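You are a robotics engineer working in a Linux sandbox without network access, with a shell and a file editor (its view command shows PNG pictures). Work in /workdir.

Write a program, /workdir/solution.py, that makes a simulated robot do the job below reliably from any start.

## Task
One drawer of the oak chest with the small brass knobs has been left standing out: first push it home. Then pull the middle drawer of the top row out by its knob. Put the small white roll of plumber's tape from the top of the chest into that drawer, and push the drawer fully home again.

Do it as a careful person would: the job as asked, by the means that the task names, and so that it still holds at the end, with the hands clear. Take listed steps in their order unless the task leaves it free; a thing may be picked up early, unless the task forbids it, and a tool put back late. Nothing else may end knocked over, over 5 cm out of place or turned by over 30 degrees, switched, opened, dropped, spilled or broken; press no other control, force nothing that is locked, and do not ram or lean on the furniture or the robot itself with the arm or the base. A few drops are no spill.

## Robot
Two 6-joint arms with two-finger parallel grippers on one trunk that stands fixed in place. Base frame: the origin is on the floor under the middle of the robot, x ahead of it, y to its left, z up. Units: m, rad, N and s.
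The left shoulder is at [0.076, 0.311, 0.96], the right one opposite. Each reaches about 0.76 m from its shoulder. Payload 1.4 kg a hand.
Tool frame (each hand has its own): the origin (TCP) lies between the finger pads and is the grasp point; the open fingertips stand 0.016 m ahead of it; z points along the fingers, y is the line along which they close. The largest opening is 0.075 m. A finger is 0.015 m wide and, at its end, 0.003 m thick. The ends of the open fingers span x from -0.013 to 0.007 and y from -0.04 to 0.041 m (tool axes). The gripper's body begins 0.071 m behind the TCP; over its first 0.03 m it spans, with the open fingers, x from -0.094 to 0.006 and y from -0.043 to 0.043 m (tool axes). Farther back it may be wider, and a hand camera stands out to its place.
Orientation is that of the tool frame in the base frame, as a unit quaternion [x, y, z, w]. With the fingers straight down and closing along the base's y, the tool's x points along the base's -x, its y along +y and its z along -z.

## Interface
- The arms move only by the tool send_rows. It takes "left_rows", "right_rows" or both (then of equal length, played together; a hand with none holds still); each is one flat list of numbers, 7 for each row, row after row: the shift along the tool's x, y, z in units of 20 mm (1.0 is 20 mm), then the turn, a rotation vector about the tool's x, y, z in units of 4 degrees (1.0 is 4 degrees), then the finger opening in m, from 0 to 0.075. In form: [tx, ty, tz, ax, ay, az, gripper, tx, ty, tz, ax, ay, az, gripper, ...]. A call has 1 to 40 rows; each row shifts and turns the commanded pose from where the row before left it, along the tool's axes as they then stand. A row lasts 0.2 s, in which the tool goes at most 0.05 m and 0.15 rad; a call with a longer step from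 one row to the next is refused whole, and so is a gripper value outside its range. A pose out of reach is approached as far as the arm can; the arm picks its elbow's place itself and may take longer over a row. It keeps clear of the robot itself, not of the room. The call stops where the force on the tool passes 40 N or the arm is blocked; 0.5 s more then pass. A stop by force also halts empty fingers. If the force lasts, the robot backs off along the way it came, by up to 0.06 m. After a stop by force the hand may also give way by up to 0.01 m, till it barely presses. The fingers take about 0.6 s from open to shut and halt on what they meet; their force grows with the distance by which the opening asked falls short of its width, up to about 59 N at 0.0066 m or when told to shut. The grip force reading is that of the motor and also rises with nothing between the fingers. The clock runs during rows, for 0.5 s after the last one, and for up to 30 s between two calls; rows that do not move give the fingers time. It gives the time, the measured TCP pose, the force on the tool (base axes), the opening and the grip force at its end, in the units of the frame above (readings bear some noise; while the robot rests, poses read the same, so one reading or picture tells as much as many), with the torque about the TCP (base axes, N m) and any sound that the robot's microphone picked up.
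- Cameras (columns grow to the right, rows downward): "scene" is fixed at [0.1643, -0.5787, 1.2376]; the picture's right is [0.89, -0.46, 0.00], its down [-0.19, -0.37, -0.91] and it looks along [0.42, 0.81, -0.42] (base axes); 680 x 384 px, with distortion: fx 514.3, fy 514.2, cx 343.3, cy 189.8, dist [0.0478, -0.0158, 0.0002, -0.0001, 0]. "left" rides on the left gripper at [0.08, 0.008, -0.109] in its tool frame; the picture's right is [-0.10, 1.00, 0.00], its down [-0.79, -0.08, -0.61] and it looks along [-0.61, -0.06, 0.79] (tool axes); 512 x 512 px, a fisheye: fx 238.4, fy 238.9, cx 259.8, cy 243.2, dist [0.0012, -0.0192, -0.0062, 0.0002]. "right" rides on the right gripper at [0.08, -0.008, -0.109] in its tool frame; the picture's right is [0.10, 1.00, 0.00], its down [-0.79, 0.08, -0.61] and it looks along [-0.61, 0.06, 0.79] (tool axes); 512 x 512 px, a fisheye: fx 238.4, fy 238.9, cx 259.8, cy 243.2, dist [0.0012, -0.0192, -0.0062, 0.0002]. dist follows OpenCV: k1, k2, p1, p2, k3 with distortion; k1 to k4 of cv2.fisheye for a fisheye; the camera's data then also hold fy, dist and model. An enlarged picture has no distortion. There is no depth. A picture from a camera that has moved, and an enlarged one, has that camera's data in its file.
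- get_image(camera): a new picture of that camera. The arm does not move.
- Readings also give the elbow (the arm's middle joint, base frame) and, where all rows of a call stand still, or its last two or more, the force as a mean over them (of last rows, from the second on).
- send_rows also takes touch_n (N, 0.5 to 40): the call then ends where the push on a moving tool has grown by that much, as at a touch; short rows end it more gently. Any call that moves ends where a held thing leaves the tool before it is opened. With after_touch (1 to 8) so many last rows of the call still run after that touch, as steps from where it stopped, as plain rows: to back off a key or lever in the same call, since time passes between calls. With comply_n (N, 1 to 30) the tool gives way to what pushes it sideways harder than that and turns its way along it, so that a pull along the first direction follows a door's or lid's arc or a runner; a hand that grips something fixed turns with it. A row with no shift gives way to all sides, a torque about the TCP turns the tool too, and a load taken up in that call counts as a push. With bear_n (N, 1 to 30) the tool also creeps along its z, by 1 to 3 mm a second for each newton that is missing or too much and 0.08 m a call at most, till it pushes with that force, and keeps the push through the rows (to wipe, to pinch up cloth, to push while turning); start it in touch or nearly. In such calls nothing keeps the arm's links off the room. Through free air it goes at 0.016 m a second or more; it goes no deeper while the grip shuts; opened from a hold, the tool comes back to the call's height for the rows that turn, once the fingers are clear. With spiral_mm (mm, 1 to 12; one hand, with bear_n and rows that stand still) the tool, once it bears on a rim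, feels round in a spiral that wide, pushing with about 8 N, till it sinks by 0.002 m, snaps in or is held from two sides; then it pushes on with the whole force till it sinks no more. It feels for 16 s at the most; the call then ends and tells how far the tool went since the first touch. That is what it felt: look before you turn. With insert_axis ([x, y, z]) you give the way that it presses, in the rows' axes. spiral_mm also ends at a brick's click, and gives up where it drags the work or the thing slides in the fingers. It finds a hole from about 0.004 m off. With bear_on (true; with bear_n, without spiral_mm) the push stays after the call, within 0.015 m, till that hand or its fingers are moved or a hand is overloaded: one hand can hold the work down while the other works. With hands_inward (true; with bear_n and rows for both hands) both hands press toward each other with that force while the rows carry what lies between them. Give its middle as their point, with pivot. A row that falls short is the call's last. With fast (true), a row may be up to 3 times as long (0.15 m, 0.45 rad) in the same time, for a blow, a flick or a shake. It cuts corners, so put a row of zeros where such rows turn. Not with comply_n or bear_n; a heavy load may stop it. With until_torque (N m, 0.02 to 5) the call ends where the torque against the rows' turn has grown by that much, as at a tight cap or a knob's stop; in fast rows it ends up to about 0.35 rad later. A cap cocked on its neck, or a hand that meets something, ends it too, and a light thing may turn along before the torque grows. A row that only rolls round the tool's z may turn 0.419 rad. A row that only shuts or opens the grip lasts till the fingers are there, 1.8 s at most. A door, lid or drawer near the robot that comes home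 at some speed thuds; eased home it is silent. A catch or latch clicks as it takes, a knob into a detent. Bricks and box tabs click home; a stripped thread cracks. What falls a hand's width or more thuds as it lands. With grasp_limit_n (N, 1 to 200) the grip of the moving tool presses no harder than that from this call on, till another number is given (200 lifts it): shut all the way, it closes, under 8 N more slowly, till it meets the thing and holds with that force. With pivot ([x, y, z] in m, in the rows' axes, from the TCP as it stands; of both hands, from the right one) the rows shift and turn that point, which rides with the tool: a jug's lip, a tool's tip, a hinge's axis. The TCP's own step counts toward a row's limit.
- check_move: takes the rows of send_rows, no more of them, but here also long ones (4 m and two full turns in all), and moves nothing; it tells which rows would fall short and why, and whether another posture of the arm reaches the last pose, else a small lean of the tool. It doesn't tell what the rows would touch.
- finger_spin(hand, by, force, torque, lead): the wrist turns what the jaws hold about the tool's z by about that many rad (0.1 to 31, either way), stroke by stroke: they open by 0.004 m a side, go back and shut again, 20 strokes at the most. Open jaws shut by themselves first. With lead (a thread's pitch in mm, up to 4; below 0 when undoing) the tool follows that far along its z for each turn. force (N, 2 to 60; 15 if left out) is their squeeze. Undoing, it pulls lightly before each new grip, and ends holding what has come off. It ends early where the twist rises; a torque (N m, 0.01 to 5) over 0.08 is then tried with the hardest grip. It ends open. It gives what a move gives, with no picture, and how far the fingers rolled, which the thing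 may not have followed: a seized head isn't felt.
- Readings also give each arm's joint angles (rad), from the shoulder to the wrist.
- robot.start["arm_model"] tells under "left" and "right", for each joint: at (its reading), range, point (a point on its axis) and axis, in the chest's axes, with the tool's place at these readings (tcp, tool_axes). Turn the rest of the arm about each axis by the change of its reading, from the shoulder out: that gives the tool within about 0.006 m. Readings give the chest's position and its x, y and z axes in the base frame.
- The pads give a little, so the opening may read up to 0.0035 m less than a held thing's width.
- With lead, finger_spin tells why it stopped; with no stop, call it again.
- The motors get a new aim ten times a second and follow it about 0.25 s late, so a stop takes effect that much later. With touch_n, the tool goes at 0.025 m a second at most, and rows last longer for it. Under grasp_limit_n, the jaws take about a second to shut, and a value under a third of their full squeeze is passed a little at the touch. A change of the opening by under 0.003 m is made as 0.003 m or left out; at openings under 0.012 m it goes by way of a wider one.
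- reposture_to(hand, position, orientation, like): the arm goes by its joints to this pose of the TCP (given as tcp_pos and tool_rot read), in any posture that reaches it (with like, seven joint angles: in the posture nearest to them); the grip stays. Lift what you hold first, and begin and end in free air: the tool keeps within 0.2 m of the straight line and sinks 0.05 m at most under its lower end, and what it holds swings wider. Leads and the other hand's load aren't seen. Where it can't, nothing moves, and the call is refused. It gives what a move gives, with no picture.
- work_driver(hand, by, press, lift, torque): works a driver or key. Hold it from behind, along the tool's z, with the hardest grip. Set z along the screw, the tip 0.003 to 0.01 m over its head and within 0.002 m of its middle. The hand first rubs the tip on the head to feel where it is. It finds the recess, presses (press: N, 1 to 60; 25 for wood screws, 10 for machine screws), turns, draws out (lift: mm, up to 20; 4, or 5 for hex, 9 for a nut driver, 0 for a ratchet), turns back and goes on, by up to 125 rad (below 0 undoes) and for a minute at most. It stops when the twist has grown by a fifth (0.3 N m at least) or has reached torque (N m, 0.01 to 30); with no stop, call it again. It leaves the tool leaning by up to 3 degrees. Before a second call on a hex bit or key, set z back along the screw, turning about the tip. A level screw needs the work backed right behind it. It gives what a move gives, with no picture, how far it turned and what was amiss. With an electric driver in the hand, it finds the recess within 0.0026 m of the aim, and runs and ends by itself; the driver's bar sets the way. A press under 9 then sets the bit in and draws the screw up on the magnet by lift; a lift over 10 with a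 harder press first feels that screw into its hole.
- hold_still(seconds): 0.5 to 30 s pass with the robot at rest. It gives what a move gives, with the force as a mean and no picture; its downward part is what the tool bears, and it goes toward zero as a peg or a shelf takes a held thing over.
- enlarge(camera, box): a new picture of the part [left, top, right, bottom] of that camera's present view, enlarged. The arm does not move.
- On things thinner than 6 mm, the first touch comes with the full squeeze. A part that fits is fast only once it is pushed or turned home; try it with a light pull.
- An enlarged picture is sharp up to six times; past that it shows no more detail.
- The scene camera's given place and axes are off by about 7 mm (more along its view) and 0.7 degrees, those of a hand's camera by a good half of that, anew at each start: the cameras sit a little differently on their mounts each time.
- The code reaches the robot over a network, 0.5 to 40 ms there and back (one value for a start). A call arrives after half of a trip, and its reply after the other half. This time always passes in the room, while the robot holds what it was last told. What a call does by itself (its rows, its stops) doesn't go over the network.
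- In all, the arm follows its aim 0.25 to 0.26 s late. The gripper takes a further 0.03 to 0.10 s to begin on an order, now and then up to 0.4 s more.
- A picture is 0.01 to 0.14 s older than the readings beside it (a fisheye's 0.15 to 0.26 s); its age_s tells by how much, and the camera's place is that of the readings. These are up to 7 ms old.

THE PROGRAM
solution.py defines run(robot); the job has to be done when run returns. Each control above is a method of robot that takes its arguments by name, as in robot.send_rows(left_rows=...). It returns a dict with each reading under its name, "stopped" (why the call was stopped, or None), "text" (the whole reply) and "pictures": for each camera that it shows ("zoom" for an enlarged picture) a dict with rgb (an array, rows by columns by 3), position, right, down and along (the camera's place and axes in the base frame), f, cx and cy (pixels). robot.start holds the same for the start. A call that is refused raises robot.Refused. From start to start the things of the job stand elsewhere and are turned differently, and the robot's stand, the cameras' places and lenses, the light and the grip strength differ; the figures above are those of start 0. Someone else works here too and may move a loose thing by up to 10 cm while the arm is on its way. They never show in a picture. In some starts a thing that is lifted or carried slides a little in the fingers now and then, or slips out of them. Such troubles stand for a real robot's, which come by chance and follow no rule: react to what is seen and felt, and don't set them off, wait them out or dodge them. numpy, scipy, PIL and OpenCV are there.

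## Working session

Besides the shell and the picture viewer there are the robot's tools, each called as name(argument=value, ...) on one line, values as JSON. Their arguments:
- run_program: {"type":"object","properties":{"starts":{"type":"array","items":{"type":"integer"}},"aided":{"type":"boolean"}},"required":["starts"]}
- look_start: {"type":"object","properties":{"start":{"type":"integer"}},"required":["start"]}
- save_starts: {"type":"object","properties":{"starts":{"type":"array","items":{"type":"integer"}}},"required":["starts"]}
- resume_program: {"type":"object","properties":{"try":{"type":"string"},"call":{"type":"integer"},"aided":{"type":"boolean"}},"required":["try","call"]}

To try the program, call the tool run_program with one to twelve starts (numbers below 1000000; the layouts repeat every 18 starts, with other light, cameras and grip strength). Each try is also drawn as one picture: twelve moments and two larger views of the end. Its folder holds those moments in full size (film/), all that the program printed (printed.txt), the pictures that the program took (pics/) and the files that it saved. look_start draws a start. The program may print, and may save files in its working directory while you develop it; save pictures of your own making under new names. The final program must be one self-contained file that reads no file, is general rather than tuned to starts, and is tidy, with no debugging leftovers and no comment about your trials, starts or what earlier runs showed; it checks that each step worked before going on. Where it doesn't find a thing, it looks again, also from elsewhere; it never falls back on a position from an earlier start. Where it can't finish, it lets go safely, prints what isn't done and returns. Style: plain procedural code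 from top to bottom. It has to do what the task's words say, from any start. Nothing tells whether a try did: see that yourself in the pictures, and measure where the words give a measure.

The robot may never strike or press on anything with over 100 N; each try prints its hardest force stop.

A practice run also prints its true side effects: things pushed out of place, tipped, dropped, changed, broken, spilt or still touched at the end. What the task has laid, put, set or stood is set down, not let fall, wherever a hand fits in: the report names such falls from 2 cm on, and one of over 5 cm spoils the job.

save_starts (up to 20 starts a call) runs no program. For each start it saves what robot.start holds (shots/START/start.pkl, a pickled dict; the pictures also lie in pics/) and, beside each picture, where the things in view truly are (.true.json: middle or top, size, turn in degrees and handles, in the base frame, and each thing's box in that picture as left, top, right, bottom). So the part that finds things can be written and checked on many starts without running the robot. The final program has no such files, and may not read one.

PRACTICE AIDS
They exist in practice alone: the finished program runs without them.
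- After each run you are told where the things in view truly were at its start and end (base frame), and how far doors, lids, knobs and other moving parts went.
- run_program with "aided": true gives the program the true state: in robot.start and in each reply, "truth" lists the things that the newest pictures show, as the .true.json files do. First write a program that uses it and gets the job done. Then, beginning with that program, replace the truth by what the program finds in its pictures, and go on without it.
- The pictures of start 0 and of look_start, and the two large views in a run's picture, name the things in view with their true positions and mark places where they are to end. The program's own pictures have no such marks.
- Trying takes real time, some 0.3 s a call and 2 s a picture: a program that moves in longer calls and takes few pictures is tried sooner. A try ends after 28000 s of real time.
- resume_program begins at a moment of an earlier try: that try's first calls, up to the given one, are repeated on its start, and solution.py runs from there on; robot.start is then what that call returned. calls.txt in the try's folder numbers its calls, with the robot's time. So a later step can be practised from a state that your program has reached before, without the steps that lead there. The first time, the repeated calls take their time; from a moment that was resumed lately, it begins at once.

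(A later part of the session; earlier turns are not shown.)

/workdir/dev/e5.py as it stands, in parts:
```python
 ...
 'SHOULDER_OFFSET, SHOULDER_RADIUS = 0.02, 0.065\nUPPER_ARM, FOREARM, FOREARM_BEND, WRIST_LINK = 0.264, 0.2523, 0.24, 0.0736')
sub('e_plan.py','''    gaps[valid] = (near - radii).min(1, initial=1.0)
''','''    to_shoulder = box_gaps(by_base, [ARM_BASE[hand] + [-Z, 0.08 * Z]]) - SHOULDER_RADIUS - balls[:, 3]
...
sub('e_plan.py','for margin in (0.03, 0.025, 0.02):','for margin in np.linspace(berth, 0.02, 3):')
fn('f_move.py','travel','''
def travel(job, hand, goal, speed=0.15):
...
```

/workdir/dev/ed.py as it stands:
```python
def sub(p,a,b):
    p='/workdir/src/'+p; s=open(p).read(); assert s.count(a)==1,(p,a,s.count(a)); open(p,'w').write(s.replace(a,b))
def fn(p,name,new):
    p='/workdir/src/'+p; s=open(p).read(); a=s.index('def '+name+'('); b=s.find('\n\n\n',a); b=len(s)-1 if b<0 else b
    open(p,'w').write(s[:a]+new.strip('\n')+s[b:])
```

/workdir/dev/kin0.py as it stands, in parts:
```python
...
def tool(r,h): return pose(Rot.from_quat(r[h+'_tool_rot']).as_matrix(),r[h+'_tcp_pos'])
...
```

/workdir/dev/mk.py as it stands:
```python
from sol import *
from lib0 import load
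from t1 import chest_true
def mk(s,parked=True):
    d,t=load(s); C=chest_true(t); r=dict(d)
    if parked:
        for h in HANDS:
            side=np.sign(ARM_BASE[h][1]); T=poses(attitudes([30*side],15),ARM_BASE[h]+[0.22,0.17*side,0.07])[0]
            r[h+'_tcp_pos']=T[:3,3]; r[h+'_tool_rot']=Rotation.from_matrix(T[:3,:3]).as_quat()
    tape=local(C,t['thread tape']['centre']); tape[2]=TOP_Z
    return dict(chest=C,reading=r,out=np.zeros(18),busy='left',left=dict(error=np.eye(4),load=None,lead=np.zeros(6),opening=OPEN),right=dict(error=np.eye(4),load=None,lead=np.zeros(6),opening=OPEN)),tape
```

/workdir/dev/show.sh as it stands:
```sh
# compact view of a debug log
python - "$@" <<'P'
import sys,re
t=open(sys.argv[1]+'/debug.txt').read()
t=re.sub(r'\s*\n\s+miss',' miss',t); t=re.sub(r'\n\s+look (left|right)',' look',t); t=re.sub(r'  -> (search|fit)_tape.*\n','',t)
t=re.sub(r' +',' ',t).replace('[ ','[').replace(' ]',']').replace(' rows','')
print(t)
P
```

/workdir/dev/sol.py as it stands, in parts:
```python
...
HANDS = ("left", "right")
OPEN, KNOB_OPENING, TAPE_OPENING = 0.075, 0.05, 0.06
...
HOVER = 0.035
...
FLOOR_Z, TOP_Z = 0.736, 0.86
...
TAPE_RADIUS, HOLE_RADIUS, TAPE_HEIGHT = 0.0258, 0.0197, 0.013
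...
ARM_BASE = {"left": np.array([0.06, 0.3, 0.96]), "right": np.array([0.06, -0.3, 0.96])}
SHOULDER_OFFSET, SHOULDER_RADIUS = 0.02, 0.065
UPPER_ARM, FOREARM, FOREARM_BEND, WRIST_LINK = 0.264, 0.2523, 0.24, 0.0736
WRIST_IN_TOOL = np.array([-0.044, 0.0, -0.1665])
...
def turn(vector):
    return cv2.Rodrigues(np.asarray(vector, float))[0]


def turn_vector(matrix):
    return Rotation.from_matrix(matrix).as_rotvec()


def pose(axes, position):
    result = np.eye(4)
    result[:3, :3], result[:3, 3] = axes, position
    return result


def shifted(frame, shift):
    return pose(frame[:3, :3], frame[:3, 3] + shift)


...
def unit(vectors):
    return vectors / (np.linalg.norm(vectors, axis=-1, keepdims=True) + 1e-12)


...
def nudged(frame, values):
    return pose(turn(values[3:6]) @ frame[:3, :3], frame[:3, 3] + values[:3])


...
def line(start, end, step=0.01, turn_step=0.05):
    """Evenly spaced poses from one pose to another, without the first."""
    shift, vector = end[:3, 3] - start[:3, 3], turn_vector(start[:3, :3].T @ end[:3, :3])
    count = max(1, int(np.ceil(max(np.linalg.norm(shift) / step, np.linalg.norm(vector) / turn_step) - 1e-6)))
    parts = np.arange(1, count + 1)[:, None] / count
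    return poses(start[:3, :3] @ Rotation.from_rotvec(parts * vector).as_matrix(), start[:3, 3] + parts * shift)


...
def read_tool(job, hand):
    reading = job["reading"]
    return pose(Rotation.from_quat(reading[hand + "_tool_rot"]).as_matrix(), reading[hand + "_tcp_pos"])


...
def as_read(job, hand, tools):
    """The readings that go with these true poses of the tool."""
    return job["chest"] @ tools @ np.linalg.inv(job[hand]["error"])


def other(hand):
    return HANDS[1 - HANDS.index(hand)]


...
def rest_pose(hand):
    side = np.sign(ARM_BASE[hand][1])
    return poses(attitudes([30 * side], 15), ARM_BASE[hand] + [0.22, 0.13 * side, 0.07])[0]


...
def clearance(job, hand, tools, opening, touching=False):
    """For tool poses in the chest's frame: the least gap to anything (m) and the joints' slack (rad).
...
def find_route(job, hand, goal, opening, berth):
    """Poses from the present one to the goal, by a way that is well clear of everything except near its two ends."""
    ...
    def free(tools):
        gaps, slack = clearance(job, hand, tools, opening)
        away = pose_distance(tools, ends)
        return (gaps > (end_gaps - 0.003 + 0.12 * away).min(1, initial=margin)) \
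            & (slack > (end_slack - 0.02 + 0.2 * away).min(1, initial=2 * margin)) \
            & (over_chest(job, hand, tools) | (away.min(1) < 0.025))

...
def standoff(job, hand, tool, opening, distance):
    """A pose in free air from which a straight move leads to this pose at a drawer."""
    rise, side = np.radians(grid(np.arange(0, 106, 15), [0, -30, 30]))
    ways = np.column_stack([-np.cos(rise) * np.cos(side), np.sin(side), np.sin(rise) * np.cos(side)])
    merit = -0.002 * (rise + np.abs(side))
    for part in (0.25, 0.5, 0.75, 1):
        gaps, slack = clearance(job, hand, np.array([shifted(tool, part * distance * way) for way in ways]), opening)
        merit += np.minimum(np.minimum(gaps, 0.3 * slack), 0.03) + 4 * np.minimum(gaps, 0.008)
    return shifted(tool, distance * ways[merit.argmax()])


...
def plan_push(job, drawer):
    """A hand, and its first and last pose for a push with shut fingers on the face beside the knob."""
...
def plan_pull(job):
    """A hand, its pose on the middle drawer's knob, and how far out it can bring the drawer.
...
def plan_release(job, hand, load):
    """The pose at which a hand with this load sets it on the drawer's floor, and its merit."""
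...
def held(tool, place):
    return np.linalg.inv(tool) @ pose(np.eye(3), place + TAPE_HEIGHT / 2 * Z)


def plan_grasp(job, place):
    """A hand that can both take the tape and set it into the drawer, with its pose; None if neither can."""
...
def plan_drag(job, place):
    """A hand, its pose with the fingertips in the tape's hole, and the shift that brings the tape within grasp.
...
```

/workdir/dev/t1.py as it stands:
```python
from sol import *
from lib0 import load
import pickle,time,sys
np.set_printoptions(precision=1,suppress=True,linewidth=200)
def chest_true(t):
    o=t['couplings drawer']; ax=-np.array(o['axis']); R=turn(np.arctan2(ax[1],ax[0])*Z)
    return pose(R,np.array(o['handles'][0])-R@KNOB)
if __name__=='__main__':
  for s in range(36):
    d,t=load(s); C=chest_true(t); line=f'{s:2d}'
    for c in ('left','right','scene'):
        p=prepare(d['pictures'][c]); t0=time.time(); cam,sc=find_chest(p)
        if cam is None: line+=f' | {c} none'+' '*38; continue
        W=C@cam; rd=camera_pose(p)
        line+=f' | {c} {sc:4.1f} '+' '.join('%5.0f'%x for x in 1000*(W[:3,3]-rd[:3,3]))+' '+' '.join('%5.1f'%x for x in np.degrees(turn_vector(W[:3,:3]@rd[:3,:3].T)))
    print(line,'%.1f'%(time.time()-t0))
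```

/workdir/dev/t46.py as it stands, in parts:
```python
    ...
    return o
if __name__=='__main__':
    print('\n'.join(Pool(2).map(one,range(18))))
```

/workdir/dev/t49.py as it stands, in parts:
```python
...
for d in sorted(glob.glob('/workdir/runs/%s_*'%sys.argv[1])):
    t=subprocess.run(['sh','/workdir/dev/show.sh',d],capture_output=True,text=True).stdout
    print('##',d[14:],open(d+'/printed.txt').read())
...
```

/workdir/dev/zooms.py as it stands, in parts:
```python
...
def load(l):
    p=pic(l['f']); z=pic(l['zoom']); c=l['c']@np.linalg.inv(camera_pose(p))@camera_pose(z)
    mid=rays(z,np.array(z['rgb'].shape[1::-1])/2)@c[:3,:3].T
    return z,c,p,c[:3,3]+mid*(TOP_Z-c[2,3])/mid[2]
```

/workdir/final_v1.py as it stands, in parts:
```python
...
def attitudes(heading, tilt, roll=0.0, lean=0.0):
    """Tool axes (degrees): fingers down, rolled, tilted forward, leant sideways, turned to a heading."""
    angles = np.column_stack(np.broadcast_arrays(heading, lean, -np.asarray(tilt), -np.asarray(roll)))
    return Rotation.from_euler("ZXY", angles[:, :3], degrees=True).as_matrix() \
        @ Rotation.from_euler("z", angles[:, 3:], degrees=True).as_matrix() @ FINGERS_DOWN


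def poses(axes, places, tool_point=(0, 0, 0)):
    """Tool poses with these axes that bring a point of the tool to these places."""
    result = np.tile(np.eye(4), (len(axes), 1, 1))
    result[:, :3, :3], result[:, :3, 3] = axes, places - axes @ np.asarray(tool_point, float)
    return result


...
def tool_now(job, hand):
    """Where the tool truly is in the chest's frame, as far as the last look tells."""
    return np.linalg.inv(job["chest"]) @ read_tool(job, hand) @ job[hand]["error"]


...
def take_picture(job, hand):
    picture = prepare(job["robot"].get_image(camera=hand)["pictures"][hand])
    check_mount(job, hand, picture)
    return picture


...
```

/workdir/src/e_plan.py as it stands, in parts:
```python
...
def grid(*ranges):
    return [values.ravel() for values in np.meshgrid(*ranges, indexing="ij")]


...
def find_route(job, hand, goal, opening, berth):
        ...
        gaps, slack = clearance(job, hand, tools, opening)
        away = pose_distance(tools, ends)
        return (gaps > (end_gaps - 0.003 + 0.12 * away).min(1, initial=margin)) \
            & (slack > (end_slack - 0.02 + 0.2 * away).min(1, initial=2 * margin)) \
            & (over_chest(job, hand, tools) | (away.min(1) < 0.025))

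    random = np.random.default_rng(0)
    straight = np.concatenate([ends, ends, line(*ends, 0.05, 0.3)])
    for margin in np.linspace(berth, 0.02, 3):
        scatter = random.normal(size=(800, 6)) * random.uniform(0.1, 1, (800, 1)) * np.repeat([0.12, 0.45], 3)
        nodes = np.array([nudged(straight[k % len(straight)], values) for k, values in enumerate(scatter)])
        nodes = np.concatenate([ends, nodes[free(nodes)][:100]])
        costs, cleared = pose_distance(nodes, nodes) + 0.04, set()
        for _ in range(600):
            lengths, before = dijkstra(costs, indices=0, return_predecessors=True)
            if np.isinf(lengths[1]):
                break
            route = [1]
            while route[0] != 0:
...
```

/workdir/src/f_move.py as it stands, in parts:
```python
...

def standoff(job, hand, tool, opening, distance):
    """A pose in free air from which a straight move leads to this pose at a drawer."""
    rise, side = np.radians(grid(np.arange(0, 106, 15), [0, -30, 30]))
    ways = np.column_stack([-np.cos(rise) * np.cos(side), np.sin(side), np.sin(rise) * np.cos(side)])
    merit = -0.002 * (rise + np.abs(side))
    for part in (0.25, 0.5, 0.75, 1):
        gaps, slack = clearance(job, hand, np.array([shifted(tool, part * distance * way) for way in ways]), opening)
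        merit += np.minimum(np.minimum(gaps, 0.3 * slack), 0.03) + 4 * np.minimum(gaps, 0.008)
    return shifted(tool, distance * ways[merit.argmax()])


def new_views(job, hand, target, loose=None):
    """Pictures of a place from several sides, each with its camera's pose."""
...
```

```bash
cd /workdir && sh dev/show.sh runs/039_start109 | sed -n '/#44 /,/#80 /p' | cut -c1-420; sh dev/show.sh runs/039_start127 | sed -n '/#8 /,/#27 /p;/#68 /,/#80 /p' | cut -c1-200
```

```text
 #44 71.9 r 1 <[-121.5 -2.1 766.4] h20 t62 r-15> w23.2 F[-0.7 -1.5 2.6] miss [-1.8 -0.5 -0.4 -0.1 0.2 -0.1] slack 0.29
 #45 73.6 r 3 <[-120.9 -0.9 767.4] h20 t62 r-15> w50.2 F[0.7 -0.8 2.5] 
 #46 75.7 r 6 <[-122. -1.5 827.2] h20 t62 r-15> w50.2 F[-0.1 -0.6 -2.9] miss [-1.1 -0.6 -0.2 -0.2 0.4 0.3] slack 0.27
 #47 get_image elb -0.0 cou 0.0925 TAPE [103.5 165. 866.] tilt 0 look labels 8 used [-0.3 -0.6 -0.4 0. -0. -0.]
 -> measure_drawer 0.0925
 -> plan_pull right <[-114. -0.4 768.2] h170 t45 r45> 0.1476
== travel right <[-164.2 29.6 781.7] h170 t45 r45>
 #48 78.8 r 8 <[-148.9 23.2 820.7] h64 t36 r-18> w50.2 F[-2.1 -1.7 0.7] miss [-2.5 0.4 -0.4 -0.3 1. -0.3] slack 0.52
 #49 81.1 r 7 <[-174. 48.9 816.7] h104 t11 r-2> w50.2 F[-1.5 -1.9 1.1] miss [-3.4 1.1 1.4 -0.2 0.9 -0.1] slack 0.80
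 #50 83.2 r 6 <[-169.7 40.9 802.7] h131 t16 r15> w50.2 F[-1.6 -3.9 1.6] miss [-1.8 0.7 1.4 -0.3 0.8 0.] slack 0.49
 #51 85.4 r 6 <[-165.8 33. 788.2] h158 t37 r37> w50.2 F[-1.9 -5. 0.7] miss [-0.6 0.4 0.9 -0.3 0.6 0.3] slack 0.16
 #52 87.1 r 4 <[-164.4 31. 782.4] h170 t45 r45> w50.2 F[-1.1 -2.2 1.3] miss [-0.2 1.5 0.7 -0.2 0. 0.5] slack 0.08
 #53 get_image elb -0.0 cou 0.0925 TAPE [103.5 165. 866.] tilt 0 look labels 0 UNUSED [0. 0. 0. 0. 0. 0.]
 #54 89.3 r 5 <[-145.5 -2. 767.2] h171 t46 r46> w50.2 F[0.3 3.8 -1.3] miss [-1.5 -1.5 -1. -0.6 0.7 0.4] slack 0.15
 #55 91.0 r 4 <[-112.9 2.3 769.9] h170 t45 r45> w50.2 F[-3.3 -3. 1.7] miss [1. 2.7 1.6 0.4 0. 0.4] slack 0.10
 #56 92.1 r 1 <[-113. -0.2 768.4] h170 t45 r45> w50.2 F[1. 1.8 0.1] miss [1. 0.2 0.1 0.1 -0.1 -0.] slack 0.11
 #57 get_image elb -0.0 cou 0.0925 TAPE [103.5 165. 866.] tilt 0 look labels 0 UNUSED [0. 0. 0. 0. 0. 0.]
 #58 94.3 r 3 <[-113.7 -1.6 767.8] h170 t45 r45> w23.2 F[-0.6 -0.4 0.7] 
 #59 96.4 r 6 <[-149.6 0.7 767.3] h169 t45 r44> w22.8 F[6.9 -0.8 -2.8] miss [22.3 2.3 -0.5 0.8 -4. 2.4] slack 0.20
 #60 98.6 r 6 <[-166.2 0.8 767.3] h168 t45 r44> w22.8 F[6.8 -1.8 -3.2] miss [5.6 2.4 -0.6 0.6 -2.1 0.3] slack 0.23
 #61 99.5 r 2 <[-168.5 0.9 767.7] h168 t45 r44> w22.8 F[9.1 0.6 -5.4] ["right hand out of reach, approached as far as the arm can: row 2 (row 2: the arm would meet the robot's body; short by 0.003 m and 0.017 rad)"] miss [3.3 2.5 -0.1 0.6 -1.6 0.2] slack 0.23
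 #62 100.8 r 2 <[-170.9 0.5 767.3] h169 t45 r44> w22.8 F[3.9 -4.4 -1.6] miss [1. 2.1 -0.5 0.7 -0.7 -0.6] slack 0.22
 #63 102.2 r 2 <[-170.3 0.3 767.6] h168 t45 r44> w22.8 F[3.1 -2.4 -1.7] miss [-9.1 -3. 0.8 -0.7 2.3 -0.9] slack 0.23
 #64 103.5 r 2 <[-169.9 0.5 767.6] h168 t45 r44> w22.8 F[0.5 -4. -0.3] miss [-9.2 -2.6 0.5 -0.9 2.4 -0.8] slack 0.23
 #65 105.2 r 3 <[-172.7 1.5 766.1] h168 t44 r44> w49.8 F[-0.7 -2.3 -1.1] 
 #66 107.3 r 6 <[-177.1 34.3 818.1] h169 t44 r44> w49.8 F[2. 1.2 -2.5] miss [-4.5 2.8 -0. 0.3 0.4 0.1] slack 0.01
 #67 get_image elb -0.0 cou 0.1466 TAPE [103.4 165. 866.] tilt 0 look labels 0 UNUSED [0. 0. 0. 0. 0. 0.]
== travel right <[-254.6 8.8 971.5] h-0 t30 r0>
 #68 108.7 r 8 <[-182.7 34.1 822.7] h163 t42 r42> w49.8 F[0.9 1.4 -2.7] ['right hand out of reach, approached as far as the arm can: row 2 (row 2: joint 4 at its end (1 is at the shoulder); short by 0.007 m and 0.105 rad)'] miss [18.5 -2.5 -32.3 -7. 14.3 35.8] slack 0.01
 #69 111.0 r 7 <[-197.8 32.6 856.6] h123 t28 r25> w49.8 F[1.4 3. -1.4] miss [1.2 4.3 0. 0.4 -0.8 0.6] slack 0.12
 #70 113.3 r 7 <[-214.7 25.6 890.] h87 t11 r8> w49.8 F[2.3 3.9 -0.5] miss [0.7 3. -0.4 0.5 -0.9 -0.] slack 0.35
 #71 115.7 r 7 <[-230.9 18.6 923.9] h52 t8 r-3> w49.8 F[1.3 0.8 0.6] miss [0.8 1.8 -0.3 0.7 -1.2 0.1] slack 0.55
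 #72 118.0 r 7 <[-247.1 12. 958.1] h15 t25 r-3> w49.8 F[1.6 1.6 0.9] miss [0.9 0.9 0.1 0.2 -1.2 0.1] slack 0.56
 #73 119.7 r 4 <[-254.2 9.1 972.4] h0 t31 r1> w49.8 F[0.8 -0.1 -1.1] miss [0.4 0.3 0.9 0.6 -0.5 0.] slack 0.48
 #74 get_image elb -0.0 cou 0.1466 TAPE [103.4 165. 866.] tilt 0 look labels 12 used [0.1 -0.5 -0.6 -0.1 0. -0.]
 -> measure_drawer 0.1466
 -> plan_pull right <[-166.6 0. 768.] h-180 t45 r45> 0.1523
== put_tape_away 
 #75 121.8 r 3 <[-254.1 8.6 972.7] h0 t31 r0> w74.9 F[0.3 1.7 0.] 
 #76 get_image elb -0.0 cou 0.1466 TAPE [103.4 165. 866.] tilt 0 look labels 11 used [-0. 0.2 -0. 0. 0. -0.]
== travel right <[15. 8.8 1025.5] h-0 t30 r0>
 #77 124.0 r 4 <[-140.8 8.8 997.2] h-0 t30 r1> w74.9 F[-2.2 -1.6 -2.2] miss [-2. -0. 1.8 0.5 0.3 -0.3] slack 0.58
 #78 125.7 r 4 <[-23.1 8.7 1018.2] h-0 t30 r0> w74.9 F[-4.1 -3.1 -2.4] miss [0.3 -0.1 0.2 0.3 0.5 -0.3] slack 0.44
 #79 127.5 r 4 <[16.4 8.4 1025.1] h-0 t30 r0> w74.9 F[-4.8 -1.9 -3.9] miss [1.3 -0.4 -0.4 0.3 0.5 -0.2] slack 0.32
 #80 get_image elb -0.0 cou 0.1466 TAPE [103.4 165. 866.] tilt 0 look labels 4 used [-0.6 1.7 0.8 -0. 0. 0.1]
 #8 12.6 r 1 <[-104.1 153.6 868.5] h45 t66 r-6> w0.0 F[-0.4 -1.7 2.3] miss [0.5 1.5 0. 0.1 -0.3 0.3] slack 0.64
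 #9 14.3 r 4 <[-141.5 143.7 872.6] h45 t70 r-0> w0.0 F[1.2 2.5 -1.1] miss [0.6 -1.3 -2.2 -0. -0.1 -0.] slack 0.46
 #10 get_image elb 0.12 cou 0.0 TAPE [103. 165. 866.] tilt 0 look labels 1 UNUSED [0. 0. 0. 0. 0. 0.]
 #11 16.9 r 7 <[-139.7 146.9 809.2] h45 t71 r0> w0.0 F[-0.7 -1.5 3.] miss [2.4 1.9 4.4 0.8 -0.5 -0.1] slack 0.25
 #12 18.1 r 1 <[-141.6 145.8 805.4] h45 t70 r0> w0.0 F[1. -0.1 2.2] miss [0.5 0.9 0.6 0.3 -0.1 -0.1] slack 0.26
 #13 20.2 r 6 <[-125.5 152.4 796.9] h50 t68 r2> w0.0 F[-8.6 -3.4 4.7] miss [-24. 7.5 -8. -0.1 2.8 5.] slack 0.33
 #14 23.0 r 9 <[-82.2 152.7 794.4] h49 t67 r3> w0.0 F[-11. -0.7 1.5] miss [-21.5 7.8 -10.4 -0.3 3.9 4.6] slack 0.44
 #15 25.5 r 8 <[-37. 147.4 795.6] h48 t67 r2> w0.0 F[-12. 2.5 1.9] miss [-16.9 2.5 -9.2 -0.6 3.2 3.] slack 0.52
 #16 27.9 r 7 <[-26.1 143.4 797.] h46 t68 r-0> w0.0 F[-11. 2.2 1.2] miss [-6.1 -1.5 -7.8 -1.3 1.2 1.4] slack 0.50
 #17 30.9 r 10 <[-22.5 141.9 799.1] h45 t69 r-1> w0.0 F[-9.4 2.1 -3.6] miss [-2.4 -3. -5.7 -1.4 0.4 0.1] slack 0.50
 #18 33.6 r 9 <[-16.9 140.1 800.2] h44 t69 r-0> w0.0 F[-11.7 1. 0.5] miss [-0.4 -4.8 -4.6 -0.9 0.4 -0.6] slack 0.50
 #19 36.4 r 9 <[-11.5 139.1 801.] h44 t69 r-0> w0.0 F[-12.3 0.7 -1.2] miss [-0.7 -5.8 -3.8 -0.7 0.6 -1.] slack 0.51
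 #20 39.3 r 10 <[-6.4 138.6 801.6] h44 t69 r-0> w0.0 F[-14.3 -0.4 0.3] miss [-0.9 -6.4 -3.2 -0.8 0.7 -0.8] slack 0.53
 #21 42.3 r 10 <[-5.6 138.2 801.6] h46 t69 r1> w0.0 F[-21.8 -7.4 5.5] miss [-5.2 -6.7 -3.2 -0.5 1.2 0.8] slack 0.54
 #22 44.0 r 4 <[-7.1 138.8 801.8] h47 t69 r1> w0.0 F[-6.9 2.1 -3.3] miss [21.8 3.7 17. 2.1 -3.9 -2.9] slack 0.54
 #23 45.8 r 4 <[-8.2 137. 802.2] h47 t68 r1> w0.0 F[-1.4 4. -2.6] miss [22.4 1.4 17.3 1.9 -3.9 -2.9] slack 0.55
 #24 47.5 r 4 <[-9.9 128.2 800.7] h47 t67 r1> w0.0 F[1.2 2. -1.9] miss [21.6 -5.7 15.3 1.2 -3.5 -3.7] slack 0.57
 #25 49.3 r 4 <[-70.6 122.2 803.2] h45 t68 r-0> w0.0 F[1.7 0.3 -2.9] miss [9.3 -6.1 2.4 -0.5 -1.3 -2.] slack 0.41
 #26 50.5 r 1 <[-80.3 127. 800.] h47 t67 r1> w0.0 F[0.2 0.5 0.1] miss [-0.4 -1.2 -0.7 -0.3 -0. -0.5] slack 0.42
 #27 get_image elb -0.0 cou 0.0 TAPE [103. 165. 866.] tilt 0 look labels 3 used [-1.8 -1.8 0.3 0.3 0.1 0.3]
 #68 get_image elb -0.0 cou 0.094 TAPE [103. 165. 866.] tilt 0 look labels 0 UNUSED [0. 0. 0. 0. 0. 0.]
 #69 117.0 l 3 <[-115.7 -0.8 767.9] h-170 t46 r45> w23.0 F[0.4 -0.8 0.3] 
 #70 119.3 l 7 <[-158.3 -3.3 768.5] h-170 t46 r46> w23.0 F[9. -9.8 -5.3] miss [18.7 -2.5 0.6 -0.4 -3. 2.6] slack 0.24
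 #71 120.7 l 5 <[-166.6 -3. 768.4] h-170 t46 r46> w23.0 F[7.6 -11.9 -6.] ["left hand out of reach, approached as far as the arm can: row 4 (row 4: the arm would meet the robot's body; short by 0.003 m
 #72 121.5 l 3 <[-166.6 -3. 768.5] h-170 t46 r46> w23.0 F[8.5 -11.9 -5.2] ["left hand out of reach, approached as far as the arm can: row 1 (row 1: the arm would meet the robot's body; short by 0.004 
 #73 122.8 l 2 <[-165.6 -2.5 767.8] h-170 t46 r46> w23.0 F[1.9 -4. 0.5] miss [-10.9 2.6 -1.3 0.5 2. -1.6] slack 0.24
 #74 124.2 l 2 <[-163.5 -1.4 767.1] h-170 t46 r46> w23.0 F[-0.9 4.1 2.9] miss [-9.8 3.2 -1.2 0.5 1.8 -1.5] slack 0.24
 #75 125.9 l 3 <[-161.5 -0.9 767.1] h-170 t46 r45> w50.1 F[-1.8 2.9 2.1] 
 #76 128.1 l 6 <[-162.9 26.3 819.3] h-170 t46 r45> w50.1 F[1.2 -3.5 -2.6] miss [-1.4 -2.8 0.2 -0.1 -0. 0.3] slack 0.21
 #77 get_image elb -0.0 cou 0.141 TAPE [103. 165. 866.] tilt 0 look labels 1 used [-0.1 -0.7 0.1 0. -0. 0.1]
== travel left <[-259.2 -8.7 972.7] h-0 t30 r0>
 #78 130.8 l 7 <[-163.6 28.3 858.] h-121 t46 r35> w50.1 F[0.5 0.5 -3.1] miss [8.6 1.4 0.3 0.6 -1.2 0.9] slack 0.66
 #79 133.2 l 7 <[-171.1 29.6 898.5] h-85 t43 r14> w50.1 F[-0.7 0. -3.] miss [10.2 1.3 2.3 1. -1.3 1.3] slack 0.65
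 #80 135.4 l 6 <[-205.6 13.9 930.] h-50 t40 r7> w50.1 F[-0.9 3.5 -0.8] miss [8.1 1.1 1.9 0.7 -1.9 0.5] slack 0.46
```

```bash
cd /workdir/dev && cat > /tmp/e.py <<'EOF'
import sys; sys.path.insert(0,'/workdir/dev')
from ed import *
sub('f_move.py','''        merit += np.minimum(np.minimum(gaps, 0.3 * slack), 0.03) + 4 * np.minimum(gaps, 0.008)
''','''        merit += np.minimum(gaps, 0.3 * slack).clip(max=0.03) + 4 * np.minimum(gaps, 0.1 * slack).clip(max=0.008)
''')
sub('e_plan.py','(slack > (end_slack - 0.02 + 0.2 * away)','(slack > (end_slack - 0.3 * np.abs(end_slack) + 7 * margin * away)')
EOF
python /tmp/e.py; sh build.sh; cat > t50.py <<'EOF'
# offline walk through the whole job with a perfect arm plus noise: are all routes found?
from mk import *
import sol, sys, time
from multiprocessing import Pool
np.set_printoptions(precision=0,suppress=True,linewidth=200)
def one(a):
    s,seed=a; rng=np.random.default_rng(seed); job,tape=mk(s); o=f'{s} {seed}:'
    job['chest']=nudged(job['chest'],np.r_[rng.normal(size=2)*0.004,0,0,0,rng.normal()*0.01])
    for h in HANDS: job[h]['error']=pose(turn(rng.normal(size=3)*0.03),rng.normal(size=3)*0.005)
    def put(h,T,n=0.002):
        R=as_read(job,h,nudged(T,rng.normal(size=6)*n*np.repeat([1,4],3))); job['reading'][h+'_tcp_pos']=R[:3,3]; job['reading'][h+'_tool_rot']=Rotation.from_matrix(R[:3,:3]).as_quat()
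    def view(h):
        job['busy']=h; put(other(h),np.linalg.inv(job['chest'])@rest_pose(other(h))@job[other(h)]['error'])
        return np.linalg.inv(job['chest'])@rest_pose(h)@job[h]['error']
    def go(h,goal,op,name):
        nonlocal o
        t0=time.time()
        try:
            r=find_route(job,h,goal,op,0.03); P=np.concatenate([r[:1]]+[line(a,b) for a,b in zip(r[:-1],r[1:])]); g,sl=clearance(job,h,P,op)
            o+=f' {name}{len(r)}(g{1000*g.min():.0f} s{100*sl.min():.0f})'
        except RuntimeError: o+=f' {name} FAIL'
        put(h,goal)
    for _ in range(3):
        h,grip,far=plan_pull(job)
        if far<job['out'][1]+0.025: break
        put(h,view(h)); go(h,standoff(job,h,grip,KNOB_OPENING,0.06),KNOB_OPENING,'knob')
        T=shifted(grip,-(far-job['out'][1])*X); job['out'][1]=far; put(h,standoff(job,h,T,KNOB_OPENING,0.06)); go(h,view(h),KNOB_OPENING,'back')
        if far>0.165: break
    o+=f" out{1000*job['out'][1]:.0f}"
    h,T=plan_grasp(job,tape)
    if h is None:
        try: h,T,sh=plan_drag(job,tape)
        except RuntimeError: return o+' NO DRAG'
        put(h,view(h)); go(h,shifted(T,0.09*Z-0.07*unit(T[:3,2]*[1,1,0])),OPEN,'drag'); tape=tape+sh-0.5*HOLE_RADIUS*unit(sh); h,T=plan_grasp(job,tape)
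        if h is None: return o+' no grasp'
    put(h,view(h)); go(h,shifted(T,0.06*Z-0.07*unit(T[:3,2]*[1,1,0])),OPEN,'tape'); job[h]['load']=held(T,tape); put(h,shifted(T,HOVER*Z))
    rel,m=plan_release(job,h,job[h]['load']); go(h,shifted(rel,(TOP_Z+HOVER-FLOOR_Z)*Z),0.05,'carry'); job[h]['load']=None
    h,first,last=plan_push(job,1); put(h,view(h)); go(h,standoff(job,h,first,0,0.07),0,'push')
    return o
if __name__=='__main__':
    with Pool(2) as P:
        for o in P.imap(one,[(s,k) for s in (0,2,3,4,5,6,7,8,11,12) for k in range(2)]+[(s,k) for s in (1,10) for k in range(8)]): print(o,flush=True)
EOF
OMP_NUM_THREADS=1 timeout 570 python t50.py
```

```text
0 0: knob2(g41 s26) back3(g35 s26) out190 drag2(g83 s28) tape2(g63 s24) carry3(g37 s12) push3(g29 s26)
0 1: knob2(g42 s26) back3(g30 s26) out190 drag2(g85 s25) tape2(g65 s28) carry3(g34 s15) push3(g32 s23)
2 0: knob2(g42 s26) back3(g29 s26) out190 drag2(g62 s28) tape2(g62 s24) carry2(g37 s13) push3(g27 s21)
2 1: knob2(g42 s26) back3(g20 s26) out190 drag2(g61 s21) tape2(g65 s28) carry3(g33 s18) push3(g28 s20)
3 0: knob2(g42 s27) back3(g30 s23) out190 tape2(g62 s28) carry2(g35 s12) push3(g30 s10)
3 1: knob2(g42 s24) back3(g32 s24) out190 tape2(g62 s26) carry2(g33 s13) push3(g31 s20)
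4 0: knob2(g42 s26) back3(g29 s26) out190 drag2(g67 s18) tape2(g65 s24) carry3(g35 s15) push3(g27 s21)
4 1: knob2(g42 s26) back3(g20 s26) out190 drag2(g66 s20) tape2(g65 s28) carry3(g33 s18) push3(g28 s20)
5 0: knob2(g41 s26) back3(g7 s26) out190 tape2(g62 s27) carry3(g35 s16) push3(g16 s24)
5 1: knob2(g42 s26) back3(g4 s26) out182 tape2(g62 s26) carry3(g33 s19) push3(g21 s26)
6 0: knob2(g41 s26) back3(g7 s26) out190 drag2(g60 s28) tape2(g62 s24) carry2(g37 s14) push3(g29 s26)
6 1: knob2(g42 s26) back3(g4 s26) out182 drag2(g61 s26) tape2(g62 s28) carry2(g34 s17) push3(g19 s27)
7 0: knob2(g42 s26) back3(g31 s24) out190 tape2(g62 s28) carry2(g35 s17) push3(g34 s22)
7 1: knob2(g42 s27) back3(g20 s22) out190 tape2(g62 s26) carry2(g33 s16) push3(g32 s17)
8 0: knob2(g42 s26) back3(g29 s26) out190 drag2(g67 s24) tape2(g65 s24) carry3(g35 s15) push3(g27 s21)
8 1: knob2(g42 s26) back3(g20 s26) out190 drag2(g66 s24) tape2(g65 s28) carry3(g33 s18) push3(g28 s20)
11 0: knob2(g41 s26) back3(g35 s26) out190 drag2(g59 s28) tape2(g63 s24) carry3(g37 s12) push3(g29 s26)
11 1: knob2(g42 s26) back3(g30 s26) out190 drag2(g61 s26) tape2(g65 s28) carry3(g33 s13) push3(g39 s28)
12 0: knob2(g42 s26) back3(g29 s26) out190 drag2(g68 s22) tape2(g62 s24) carry3(g37 s14) push3(g26 s21)
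12 1: knob2(g42 s26) back3(g20 s26) out190 tape2(g62 s26) carry2(g33 s12) push3(g25 s17)
1 0: knob3(g33 s26) back3(g6 s24) knob4(g30 s7) back4(g11 s8) out160 tape2(g62 s26) carry3(g34 s19) push3(g37 s26)
1 1: knob3(g40 s26) back3(g0 s26) knob3(g18 s17) back4(g10 s20) out156 tape2(g62 s28) carry3(g30 s17) push3(g31 s26)
1 2: knob3(g30 s25) back3(g3 s26) knob3(g19 s7) back4(g10 s20) out156 tape2(g62 s26) carry3(g32 s21) push3(g28 s27)
1 3: knob3(g36 s25) back3(g3 s23) knob4(g34 s9) back4(g4 s15) out172 tape2(g62 s27) carry3(g34 s8) push3(g35 s27)
1 4: knob3(g35 s23) back3(g2 s20) knob4(g13 s10) back FAIL out150 tape2(g62 s25) carry3(g34 s15) push3(g32 s26)
1 5: knob3(g38 s25) back3(g4 s20) knob4(g21 s6) back FAIL out156 tape2(g62 s26) carry3(g30 s8) push3(g30 s27)
1 6: knob3(g35 s26) back3(g5 s26) knob4(g18 s11) back5(g4 s-4) out160 tape2(g62 s27) carry2(g31 s15) push3(g33 s27)
1 7: knob3(g33 s26) back3(g4 s26) knob4(g25 s6) back3(g9 s2) out151 tape2(g62 s25) carry3(g34 s18) push3(g36 s24)
10 0: knob2(g41 s26) back3(g7 s26) knob4(g6 s8) back4(g6 s-2) out190 tape2(g62 s26) carry2(g34 s17) push3(g39 s27)
10 1: knob2(g40 s26) back3(g0 s26) knob4(g6 s10) back4(g9 s4) out190 tape2(g62 s28) carry2(g30 s19) push3(g42 s27)
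10 2: knob2(g40 s25) back3(g2 s26) knob4(g30 s18) back4(g25 s9) out190 tape2(g62 s27) carry2(g32 s16) push3(g30 s27)
10 3: knob2(g44 s26) back3(g3 s26) knob FAIL back4(g-1 s-0) out190 tape2(g62 s27) carry2(g34 s16) push3(g17 s27)
10 4: knob2(g45 s27) back3(g2 s26) knob4(g8 s11) back3(g13 s-3) out190 tape2(g62 s25) carry2(g34 s14) push3(g13 s25)
10 5: knob2(g40 s26) back4(g5 s26) knob4(g10 s16) back FAIL out190 tape2(g62 s26) carry2(g30 s17) push3(g30 s27)
10 6: knob2(g42 s26) back3(g6 s26) knob5(g5 s8) back3(g0 s-5) out190 tape2(g62 s28) carry2(g31 s20) push3(g11 s26)
10 7: knob2(g43 s26) back3(g6 s26) knob4(g16 s23) back5(g11 s23) out190 tape2(g62 s26) carry2(g34 s18) push3(g32 s26)
```

```bash
cd /workdir/dev && cat > t51.py <<'EOF'
# collect hard route problems (tight layouts)
from mk import *
import pickle,copy
from multiprocessing import Pool
def one(a):
    s,seed=a; rng=np.random.default_rng(seed); job,tape=mk(s); P=[]
    job['reading']={k:v for k,v in job['reading'].items() if k!='pictures'}
    job['chest']=nudged(job['chest'],np.r_[rng.normal(size=2)*0.004,0,0,0,rng.normal()*0.01])
    for h in HANDS: job[h]['error']=pose(turn(rng.normal(size=3)*0.03),rng.normal(size=3)*0.005)
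    def put(h,T,n=0.002):
        R=as_read(job,h,nudged(T,rng.normal(size=6)*n*np.repeat([1,4],3))); job['reading'][h+'_tcp_pos']=R[:3,3]; job['reading'][h+'_tool_rot']=Rotation.from_matrix(R[:3,:3]).as_quat()
    def view(h):
        job['busy']=h; put(other(h),np.linalg.inv(job['chest'])@rest_pose(other(h))@job[other(h)]['error'])
        return poses(attitudes([0],30),np.array([-0.23,0,0.972]))[0]
    def go(h,goal,op,name): P.append((f'{s}/{seed}/{name}',copy.deepcopy(job),h,goal,op)); put(h,goal)
    was=None
    for k in range(3):
        h,grip,far=plan_pull(job)
        if far<job['out'][1]+0.025: break
        if h!=was: put(h,view(h))
        was=h; go(h,standoff(job,h,grip,KNOB_OPENING,0.06),KNOB_OPENING,'knob%d'%k)
        T=shifted(grip,-(far-job['out'][1])*X); job['out'][1]=far; put(h,standoff(job,h,T,KNOB_OPENING,0.06)); go(h,view(h),KNOB_OPENING,'back%d'%k)
        if far>0.165: break
        put(h,standoff(job,h,T,KNOB_OPENING,0.06))
    return P[2:]
if __name__=='__main__':
    with Pool(2) as P: R=sum(P.map(one,[(s,k) for s in (1,10) for k in range(24)]),[])
    pickle.dump(R,open('t51.pkl','wb')); print(len(R))
EOF
cat > t52.py <<'EOF'
import sys,pickle,time,importlib,numpy as np
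S=importlib.import_module(sys.argv[1])
from multiprocessing import Pool
def one(p):
    name,job,h,goal,op=p; t0=time.time(); eg,es=S.clearance(job,h,np.array([S.tool_now(job,h),goal]),op)
    try:
        r=S.find_route(job,h,goal,op,0.03)
        if sys.argv[1]=='old': r=np.concatenate([S.tool_now(job,h)[None],r])
        P=np.concatenate([r[:1]]+[S.line(a,b) for a,b in zip(r[:-1],r[1:])]); g,sl=S.clearance(job,h,P,op)
        return name,True,eg,es,g.min(),sl.min(),time.time()-t0
    except RuntimeError: return name,False,eg,es,0,0,time.time()-t0
if __name__=='__main__':
    with Pool(2) as P: R=P.map(one,pickle.load(open('t51.pkl','rb')))
    for r in R:
        if not r[1] or r[5]<0.01: print(r[0],r[1],np.round(1000*r[2]),np.round(r[3],2),round(1000*r[4]),round(r[5],3),round(r[6],1))
    print(len(R),'fail',sum(not r[1] for r in R),'mean t',np.mean([r[6] for r in R]),'max t',max(r[6] for r in R))
EOF
cp ../final_v1.py old.py; export OMP_NUM_THREADS=1; python t51.py && python t52.py old && python t52.py sol
```

```text
96
1/5/back1 True [10. 98.] [-0.02  0.55] 10 -0.023 0.3
1/6/back1 True [  7. 108.] [-0.05  0.55] 7 -0.05 0.1
1/7/back1 True [  5. 112.] [0.   0.51] 5 0.005 0.2
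1/12/back1 True [  7. 102.] [-0.03  0.58] 7 -0.027 0.2
1/13/back1 True [ 6. 94.] [0.   0.56] 6 0.003 0.2
1/14/back1 True [  6. 107.] [-0.02  0.54] 6 -0.015 0.2
1/16/back1 True [ 11. 111.] [0.01 0.49] 11 0.01 0.8
1/23/back1 True [  6. 106.] [-0.02  0.57] 6 -0.022 0.2
10/0/back1 True [ 12. 112.] [-0.03  0.4 ] 11 -0.029 0.5
10/3/back1 True [  3. 129.] [-0.01  0.73] 3 -0.015 0.7
10/4/back1 True [ 10. 129.] [-0.02  0.63] 10 -0.021 0.2
10/5/back1 False [ 11. 129.] [-0.01  0.65] 0 0 0.8
10/6/back1 True [  3. 129.] [-0.06  0.6 ] 3 -0.059 0.6
10/10/back1 False [ 10. 129.] [-0.03  0.56] 0 0 0.8
10/23/back1 True [  1. 129.] [-0.06  0.64] 1 -0.057 0.6
96 fail 2 mean t 0.23162244260311127 max t 1.3729474544525146
1/5/back1 True [10. 98.] [-0.02  0.55] 10 -0.023 0.3
1/6/back1 True [  7. 108.] [-0.05  0.55] 7 -0.05 0.1
1/7/back1 True [  5. 112.] [0.   0.51] 5 0.005 0.2
1/12/back1 True [  7. 102.] [-0.03  0.58] 7 -0.027 0.2
1/13/back1 True [ 6. 94.] [0.   0.56] 6 0.003 0.2
1/14/back1 True [  6. 107.] [-0.02  0.54] 6 -0.015 0.2
1/16/back1 True [ 11. 111.] [0.01 0.49] 11 0.01 0.8
1/23/back1 True [  6. 106.] [-0.02  0.57] 6 -0.022 0.2
10/0/back1 True [ 12. 112.] [-0.03  0.4 ] 11 -0.029 0.5
10/3/back1 True [  3. 129.] [-0.01  0.73] 3 -0.015 0.6
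10/4/back1 True [ 10. 129.] [-0.02  0.63] 10 -0.021 0.2
10/5/back1 False [ 11. 129.] [-0.01  0.65] 0 0 0.8
10/6/back1 True [  3. 129.] [-0.06  0.6 ] 3 -0.059 0.6
10/10/back1 True [ 10. 129.] [-0.03  0.56] 10 -0.028 0.3
10/23/back1 True [  1. 129.] [-0.06  0.64] 1 -0.057 0.6
96 fail 1 mean t 0.22553543001413345 max t 1.3931810855865479
```

```bash
cd /workdir/dev && cat > /tmp/e.py <<'EOF'
import sys; sys.path.insert(0,'/workdir/dev')
from ed import *
fn('f_move.py','standoff','''
def standoff(job, hand, tool, opening, distance):
    """A pose in free air from which a straight move leads to this pose at a drawer; the hand nods if it has to."""
    rise, side, nod = np.radians(grid(np.arange(0, 106, 15), [0, -30, 30], [0, -15, 15]))
    ways = distance * np.column_stack([-np.cos(rise) * np.cos(side), np.sin(side), np.sin(rise) * np.cos(side)])
    merit = -0.002 * (rise + np.abs(side)) - 0.08 * np.abs(nod)
    for part in (0.25, 0.5, 0.75, 1):
        axes = tool[:3, :3] @ Rotation.from_rotvec(np.outer(part * nod, Y)).as_matrix()
        gaps, slack = clearance(job, hand, poses(axes, tool[:3, 3] + part * ways), opening)
        merit += np.minimum(gaps, 0.3 * slack).clip(max=0.03) + 4 * np.minimum(gaps, 0.1 * slack).clip(max=0.008)
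    return poses(axes, tool[:3, 3] + ways)[merit.argmax()]
''')
sub('e_plan.py','''    for margin in np.linspace(berth, 0.02, 3):
        scatter = random.normal(size=(800, 6)) * random.uniform(0.1, 1, (800, 1)) * np.repeat([0.12, 0.45], 3)
''','''    for margin, spread in zip(np.linspace(berth, 0.02, 8), itertools.cycle((1, 0.5))):
        scatter = random.normal(size=(800, 6)) * random.uniform(0.1, spread, (800, 1)) * np.repeat([0.12, 0.45], 3)
''')
EOF
python /tmp/e.py; sh build.sh; export OMP_NUM_THREADS=1; echo "old problems, new finder"; python t52.py sol | tail -n 1; cp t51.pkl t51_old.pkl; sed -i 's/for k in range(24)/for k in range(60)/' t51.py; python t51.py && python t52.py sol
```

```text
old problems, new finder
96 fail 0 mean t 0.22682374467452368 max t 2.1136765480041504
240
1/5/back1 True [10. 98.] [-0.02  0.55] 10 -0.023 0.3
1/6/back1 True [  7. 108.] [-0.05  0.55] 7 -0.05 0.1
1/7/back1 True [  5. 112.] [0.   0.51] 5 0.005 0.2
1/12/back1 True [  7. 102.] [-0.03  0.58] 7 -0.027 0.2
1/13/back1 True [ 6. 94.] [0.   0.56] 6 0.003 0.2
1/14/back1 True [  6. 107.] [-0.02  0.54] 6 -0.015 0.2
1/16/back1 True [ 11. 111.] [0.01 0.49] 11 0.01 0.8
1/23/back1 True [  6. 106.] [-0.02  0.57] 6 -0.022 0.2
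1/25/back1 True [  3. 111.] [-0.05  0.57] 3 -0.053 0.1
1/36/back1 True [  5. 107.] [-0.01  0.49] 5 -0.012 0.1
1/38/back1 True [  8. 109.] [-0.05  0.59] 8 -0.05 0.2
1/39/back1 True [  3. 107.] [-0.04  0.5 ] 3 -0.038 0.1
1/43/back1 True [  9. 108.] [-0.06  0.59] 9 -0.059 0.3
1/44/back1 True [  7. 113.] [0.01 0.52] 7 0.007 0.2
1/46/back1 True [  6. 108.] [-0.05  0.53] 6 -0.047 0.1
1/47/back1 True [  6. 112.] [-0.02  0.44] 6 -0.016 0.2
1/48/back1 True [  6. 105.] [-0.06  0.59] 6 -0.056 0.2
1/55/back1 True [ 7. 95.] [-0.05  0.58] 7 -0.048 0.3
1/58/back1 True [  6. 107.] [-0.   0.5] 6 -0.001 0.3
10/0/back1 True [ 12. 112.] [-0.03  0.4 ] 11 -0.029 0.5
10/3/back1 True [  3. 129.] [-0.01  0.73] 3 -0.015 0.7
10/5/back1 True [ 11. 129.] [-0.01  0.65] 11 -0.006 2.1
10/6/back1 True [  3. 129.] [-0.06  0.6 ] 3 -0.059 0.6
10/10/back1 True [ 10. 129.] [-0.03  0.56] 10 -0.028 0.3
10/33/back1 True [  8. 129.] [-0.06  0.56] 7 -0.062 2.9
10/34/back1 True [  5. 129.] [-0.02  0.61] 5 -0.018 0.3
10/37/back1 False [  3. 129.] [0.12 0.61] 0 0 3.2
10/39/back1 True [ 12. 118.] [0.   0.43] 11 0.0 1.3
10/43/back1 True [ 12. 129.] [-0.01  0.46] 12 -0.013 1.6
10/49/back1 True [  8. 129.] [0.   0.53] 8 0.001 1.1
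10/51/back1 False [ 13. 129.] [-0.01  0.55] 0 0 2.4
10/53/back1 False [  8. 129.] [0.03 0.61] 0 0 2.4
10/54/back1 True [  9. 129.] [-0.04  0.63] 9 -0.045 1.8
10/56/back1 True [ 11. 102.] [0.   0.38] 11 0.003 0.9
10/58/back1 True [ 10. 129.] [-0.04  0.55] 10 -0.043 2.5
240 fail 3 mean t 0.4393279125293096 max t 3.8041534423828125
```

```bash
cd /workdir/dev && cat > t53.py <<'EOF'
from mk import *
import pickle,copy,sys
np.set_printoptions(precision=2,suppress=True,linewidth=200)
def limits(hand,tools):
    axes, base = tools[:, :3, :3], ARM_BASE[hand]
    wrist = tools[:, :3, 3] + axes @ WRIST_IN_TOOL
    outward = unit((wrist - base) * [1, 1, 0]); across = np.cross(Z, outward); swing = np.sum(axes[:, :, 2] * across, 1)
    link = unit(axes[:, :, 2] - swing[:, None] * across); hinge = np.cross(across, link)
    roll = np.arccos(np.clip(np.sum(hinge * axes[:, :, 0], 1), -1, 1))
    shoulder, joint = base + SHOULDER_OFFSET * outward, wrist - WRIST_LINK * link
    ahead, above = np.sum((joint - shoulder) * outward, 1), joint[:, 2] - base[2]
    cosine = (ahead ** 2 + above ** 2 - UPPER_ARM ** 2 - FOREARM ** 2) / (2 * UPPER_ARM * FOREARM); bend = np.arccos(np.clip(cosine, -1, 1))
    lift = np.arctan2(ahead, above) - np.arctan2(FOREARM * np.sin(bend), UPPER_ARM + FOREARM * np.cos(bend))
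    pitch = np.pi - np.arctan2(np.sum(link * outward, 1), -link[:, 2]) - lift - bend - FOREARM_BEND
    return dict(bend=bend,pitch=pitch,swing=np.arcsin(swing),roll=roll)
def case(s,seed):
    rng=np.random.default_rng(seed); job,tape=mk(s)
    job['chest']=nudged(job['chest'],np.r_[rng.normal(size=2)*0.004,0,0,0,rng.normal()*0.01])
    for h in HANDS: job[h]['error']=pose(turn(rng.normal(size=3)*0.03),rng.normal(size=3)*0.005)
    for k in range(3):
        h,grip,far=plan_pull(job)
        if far<job['out'][1]+0.025: break
        job['busy']=h; T=shifted(grip,-(far-job['out'][1])*X); job['out'][1]=far; so=standoff(job,h,T,KNOB_OPENING,0.06)
        P=np.concatenate([T[None],line(T,so,0.0151,1)]); g,sl=clearance(job,h,P,KNOB_OPENING)
        if k: print(s,seed,k,h,round(far,3),'z',T[:3,2],'way',1000*(so-T)[:3,3],'nod',np.degrees(turn_vector(T[:3,:3].T@so[:3,:3])),1000*g,sl,{k:v[[0,-1]] for k,v in limits(h,as_read(job,h,P)).items()})
        if far>0.165: break
if __name__=='__main__':
  for a in [(1,5),(1,6),(1,43),(10,0),(10,6),(10,37),(10,51),(10,53)]: case(*a)
EOF
python t53.py
```

```text
1 5 1 right 0.156 z [ 0.   -0.71 -0.71] way [ 0.   30.   51.96] nod [0. 0. 0.] [ 8.    4.17  8.36  8.38 10.69] [ 0.17  0.15  0.09  0.04 -0.02] {'bend': array([1.34, 1.17]), 'pitch': array([1.33, 1.55]), 'swing': array([-0.35, -0.33]), 'roll': array([1.88, 1.86])}
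1 6 1 right 0.16 z [-0.04 -0.71 -0.7 ] way [-13.45  30.    50.19] nod [0. 0. 0.] [6.42 3.12 3.38 3.35 4.61] [ 0.16  0.11  0.06  0.01 -0.04] {'bend': array([1.26, 1.11]), 'pitch': array([1.37, 1.58]), 'swing': array([-0.3 , -0.26]), 'roll': array([1.76, 1.72])}
1 43 1 right 0.16 z [-0.04 -0.71 -0.7 ] way [ 0.   30.   51.96] nod [0. 0. 0.] [6.   2.79 6.13 6.69 7.16] [ 0.17  0.12  0.06  0.01 -0.05] {'bend': array([1.32, 1.14]), 'pitch': array([1.36, 1.58]), 'swing': array([-0.3 , -0.28]), 'roll': array([1.8 , 1.77])}
10 0 1 left 0.19 z [ 0.09  0.5  -0.86] way [ 0.  0. 60.] nod [0. 0. 0.] [ 7.72  2.32  2.32  6.46 11.81] [ 0.15  0.12  0.08  0.04 -0.  ] {'bend': array([0.84, 0.79]), 'pitch': array([1.38, 1.54]), 'swing': array([0.28, 0.28]), 'roll': array([1.89, 1.89])}
10 6 1 right 0.19 z [ 0.26 -0.68 -0.68] way [-13.45  30.    50.19] nod [0. 0. 0.] [8.23 4.46 6.82 4.22 1.05] [ 0.18  0.12  0.07  0.01 -0.05] {'bend': array([1.13, 0.95]), 'pitch': array([1.36, 1.59]), 'swing': array([-0.52, -0.48]), 'roll': array([1.84, 1.79])}
10 37 1 right 0.19 z [ 0.09 -0.7  -0.7 ] way [ 0.   30.   51.96] nod [-0. 15.  0.] [ 8.61  4.15  3.71  0.89 -1.96] [0.14 0.13 0.12 0.11 0.11] {'bend': array([1.16, 1.19]), 'pitch': array([1.4 , 1.43]), 'swing': array([-0.44, -0.62]), 'roll': array([1.91, 1.85])}
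10 51 1 right 0.19 z [ 0.05 -0.72 -0.7 ] way [ 0.  0. 60.] nod [0. 0. 0.] [ 7.61 -1.26 -5.67  1.91 10.54] [0.15 0.12 0.08 0.05 0.01] {'bend': array([1.12, 1.12]), 'pitch': array([1.39, 1.52]), 'swing': array([-0.36, -0.36]), 'roll': array([1.8, 1.8])}
10 53 1 right 0.188 z [ 0.17 -0.7  -0.7 ] way [ 0.   30.   51.96] nod [0. 0. 0.] [7.32 4.16 7.19 7.12 7.53] [0.13 0.14 0.13 0.07 0.01] {'bend': array([1.27, 1.08]), 'pitch': array([1.29, 1.53]), 'swing': array([-0.48, -0.46]), 'roll': array([1.92, 1.9 ])}
```

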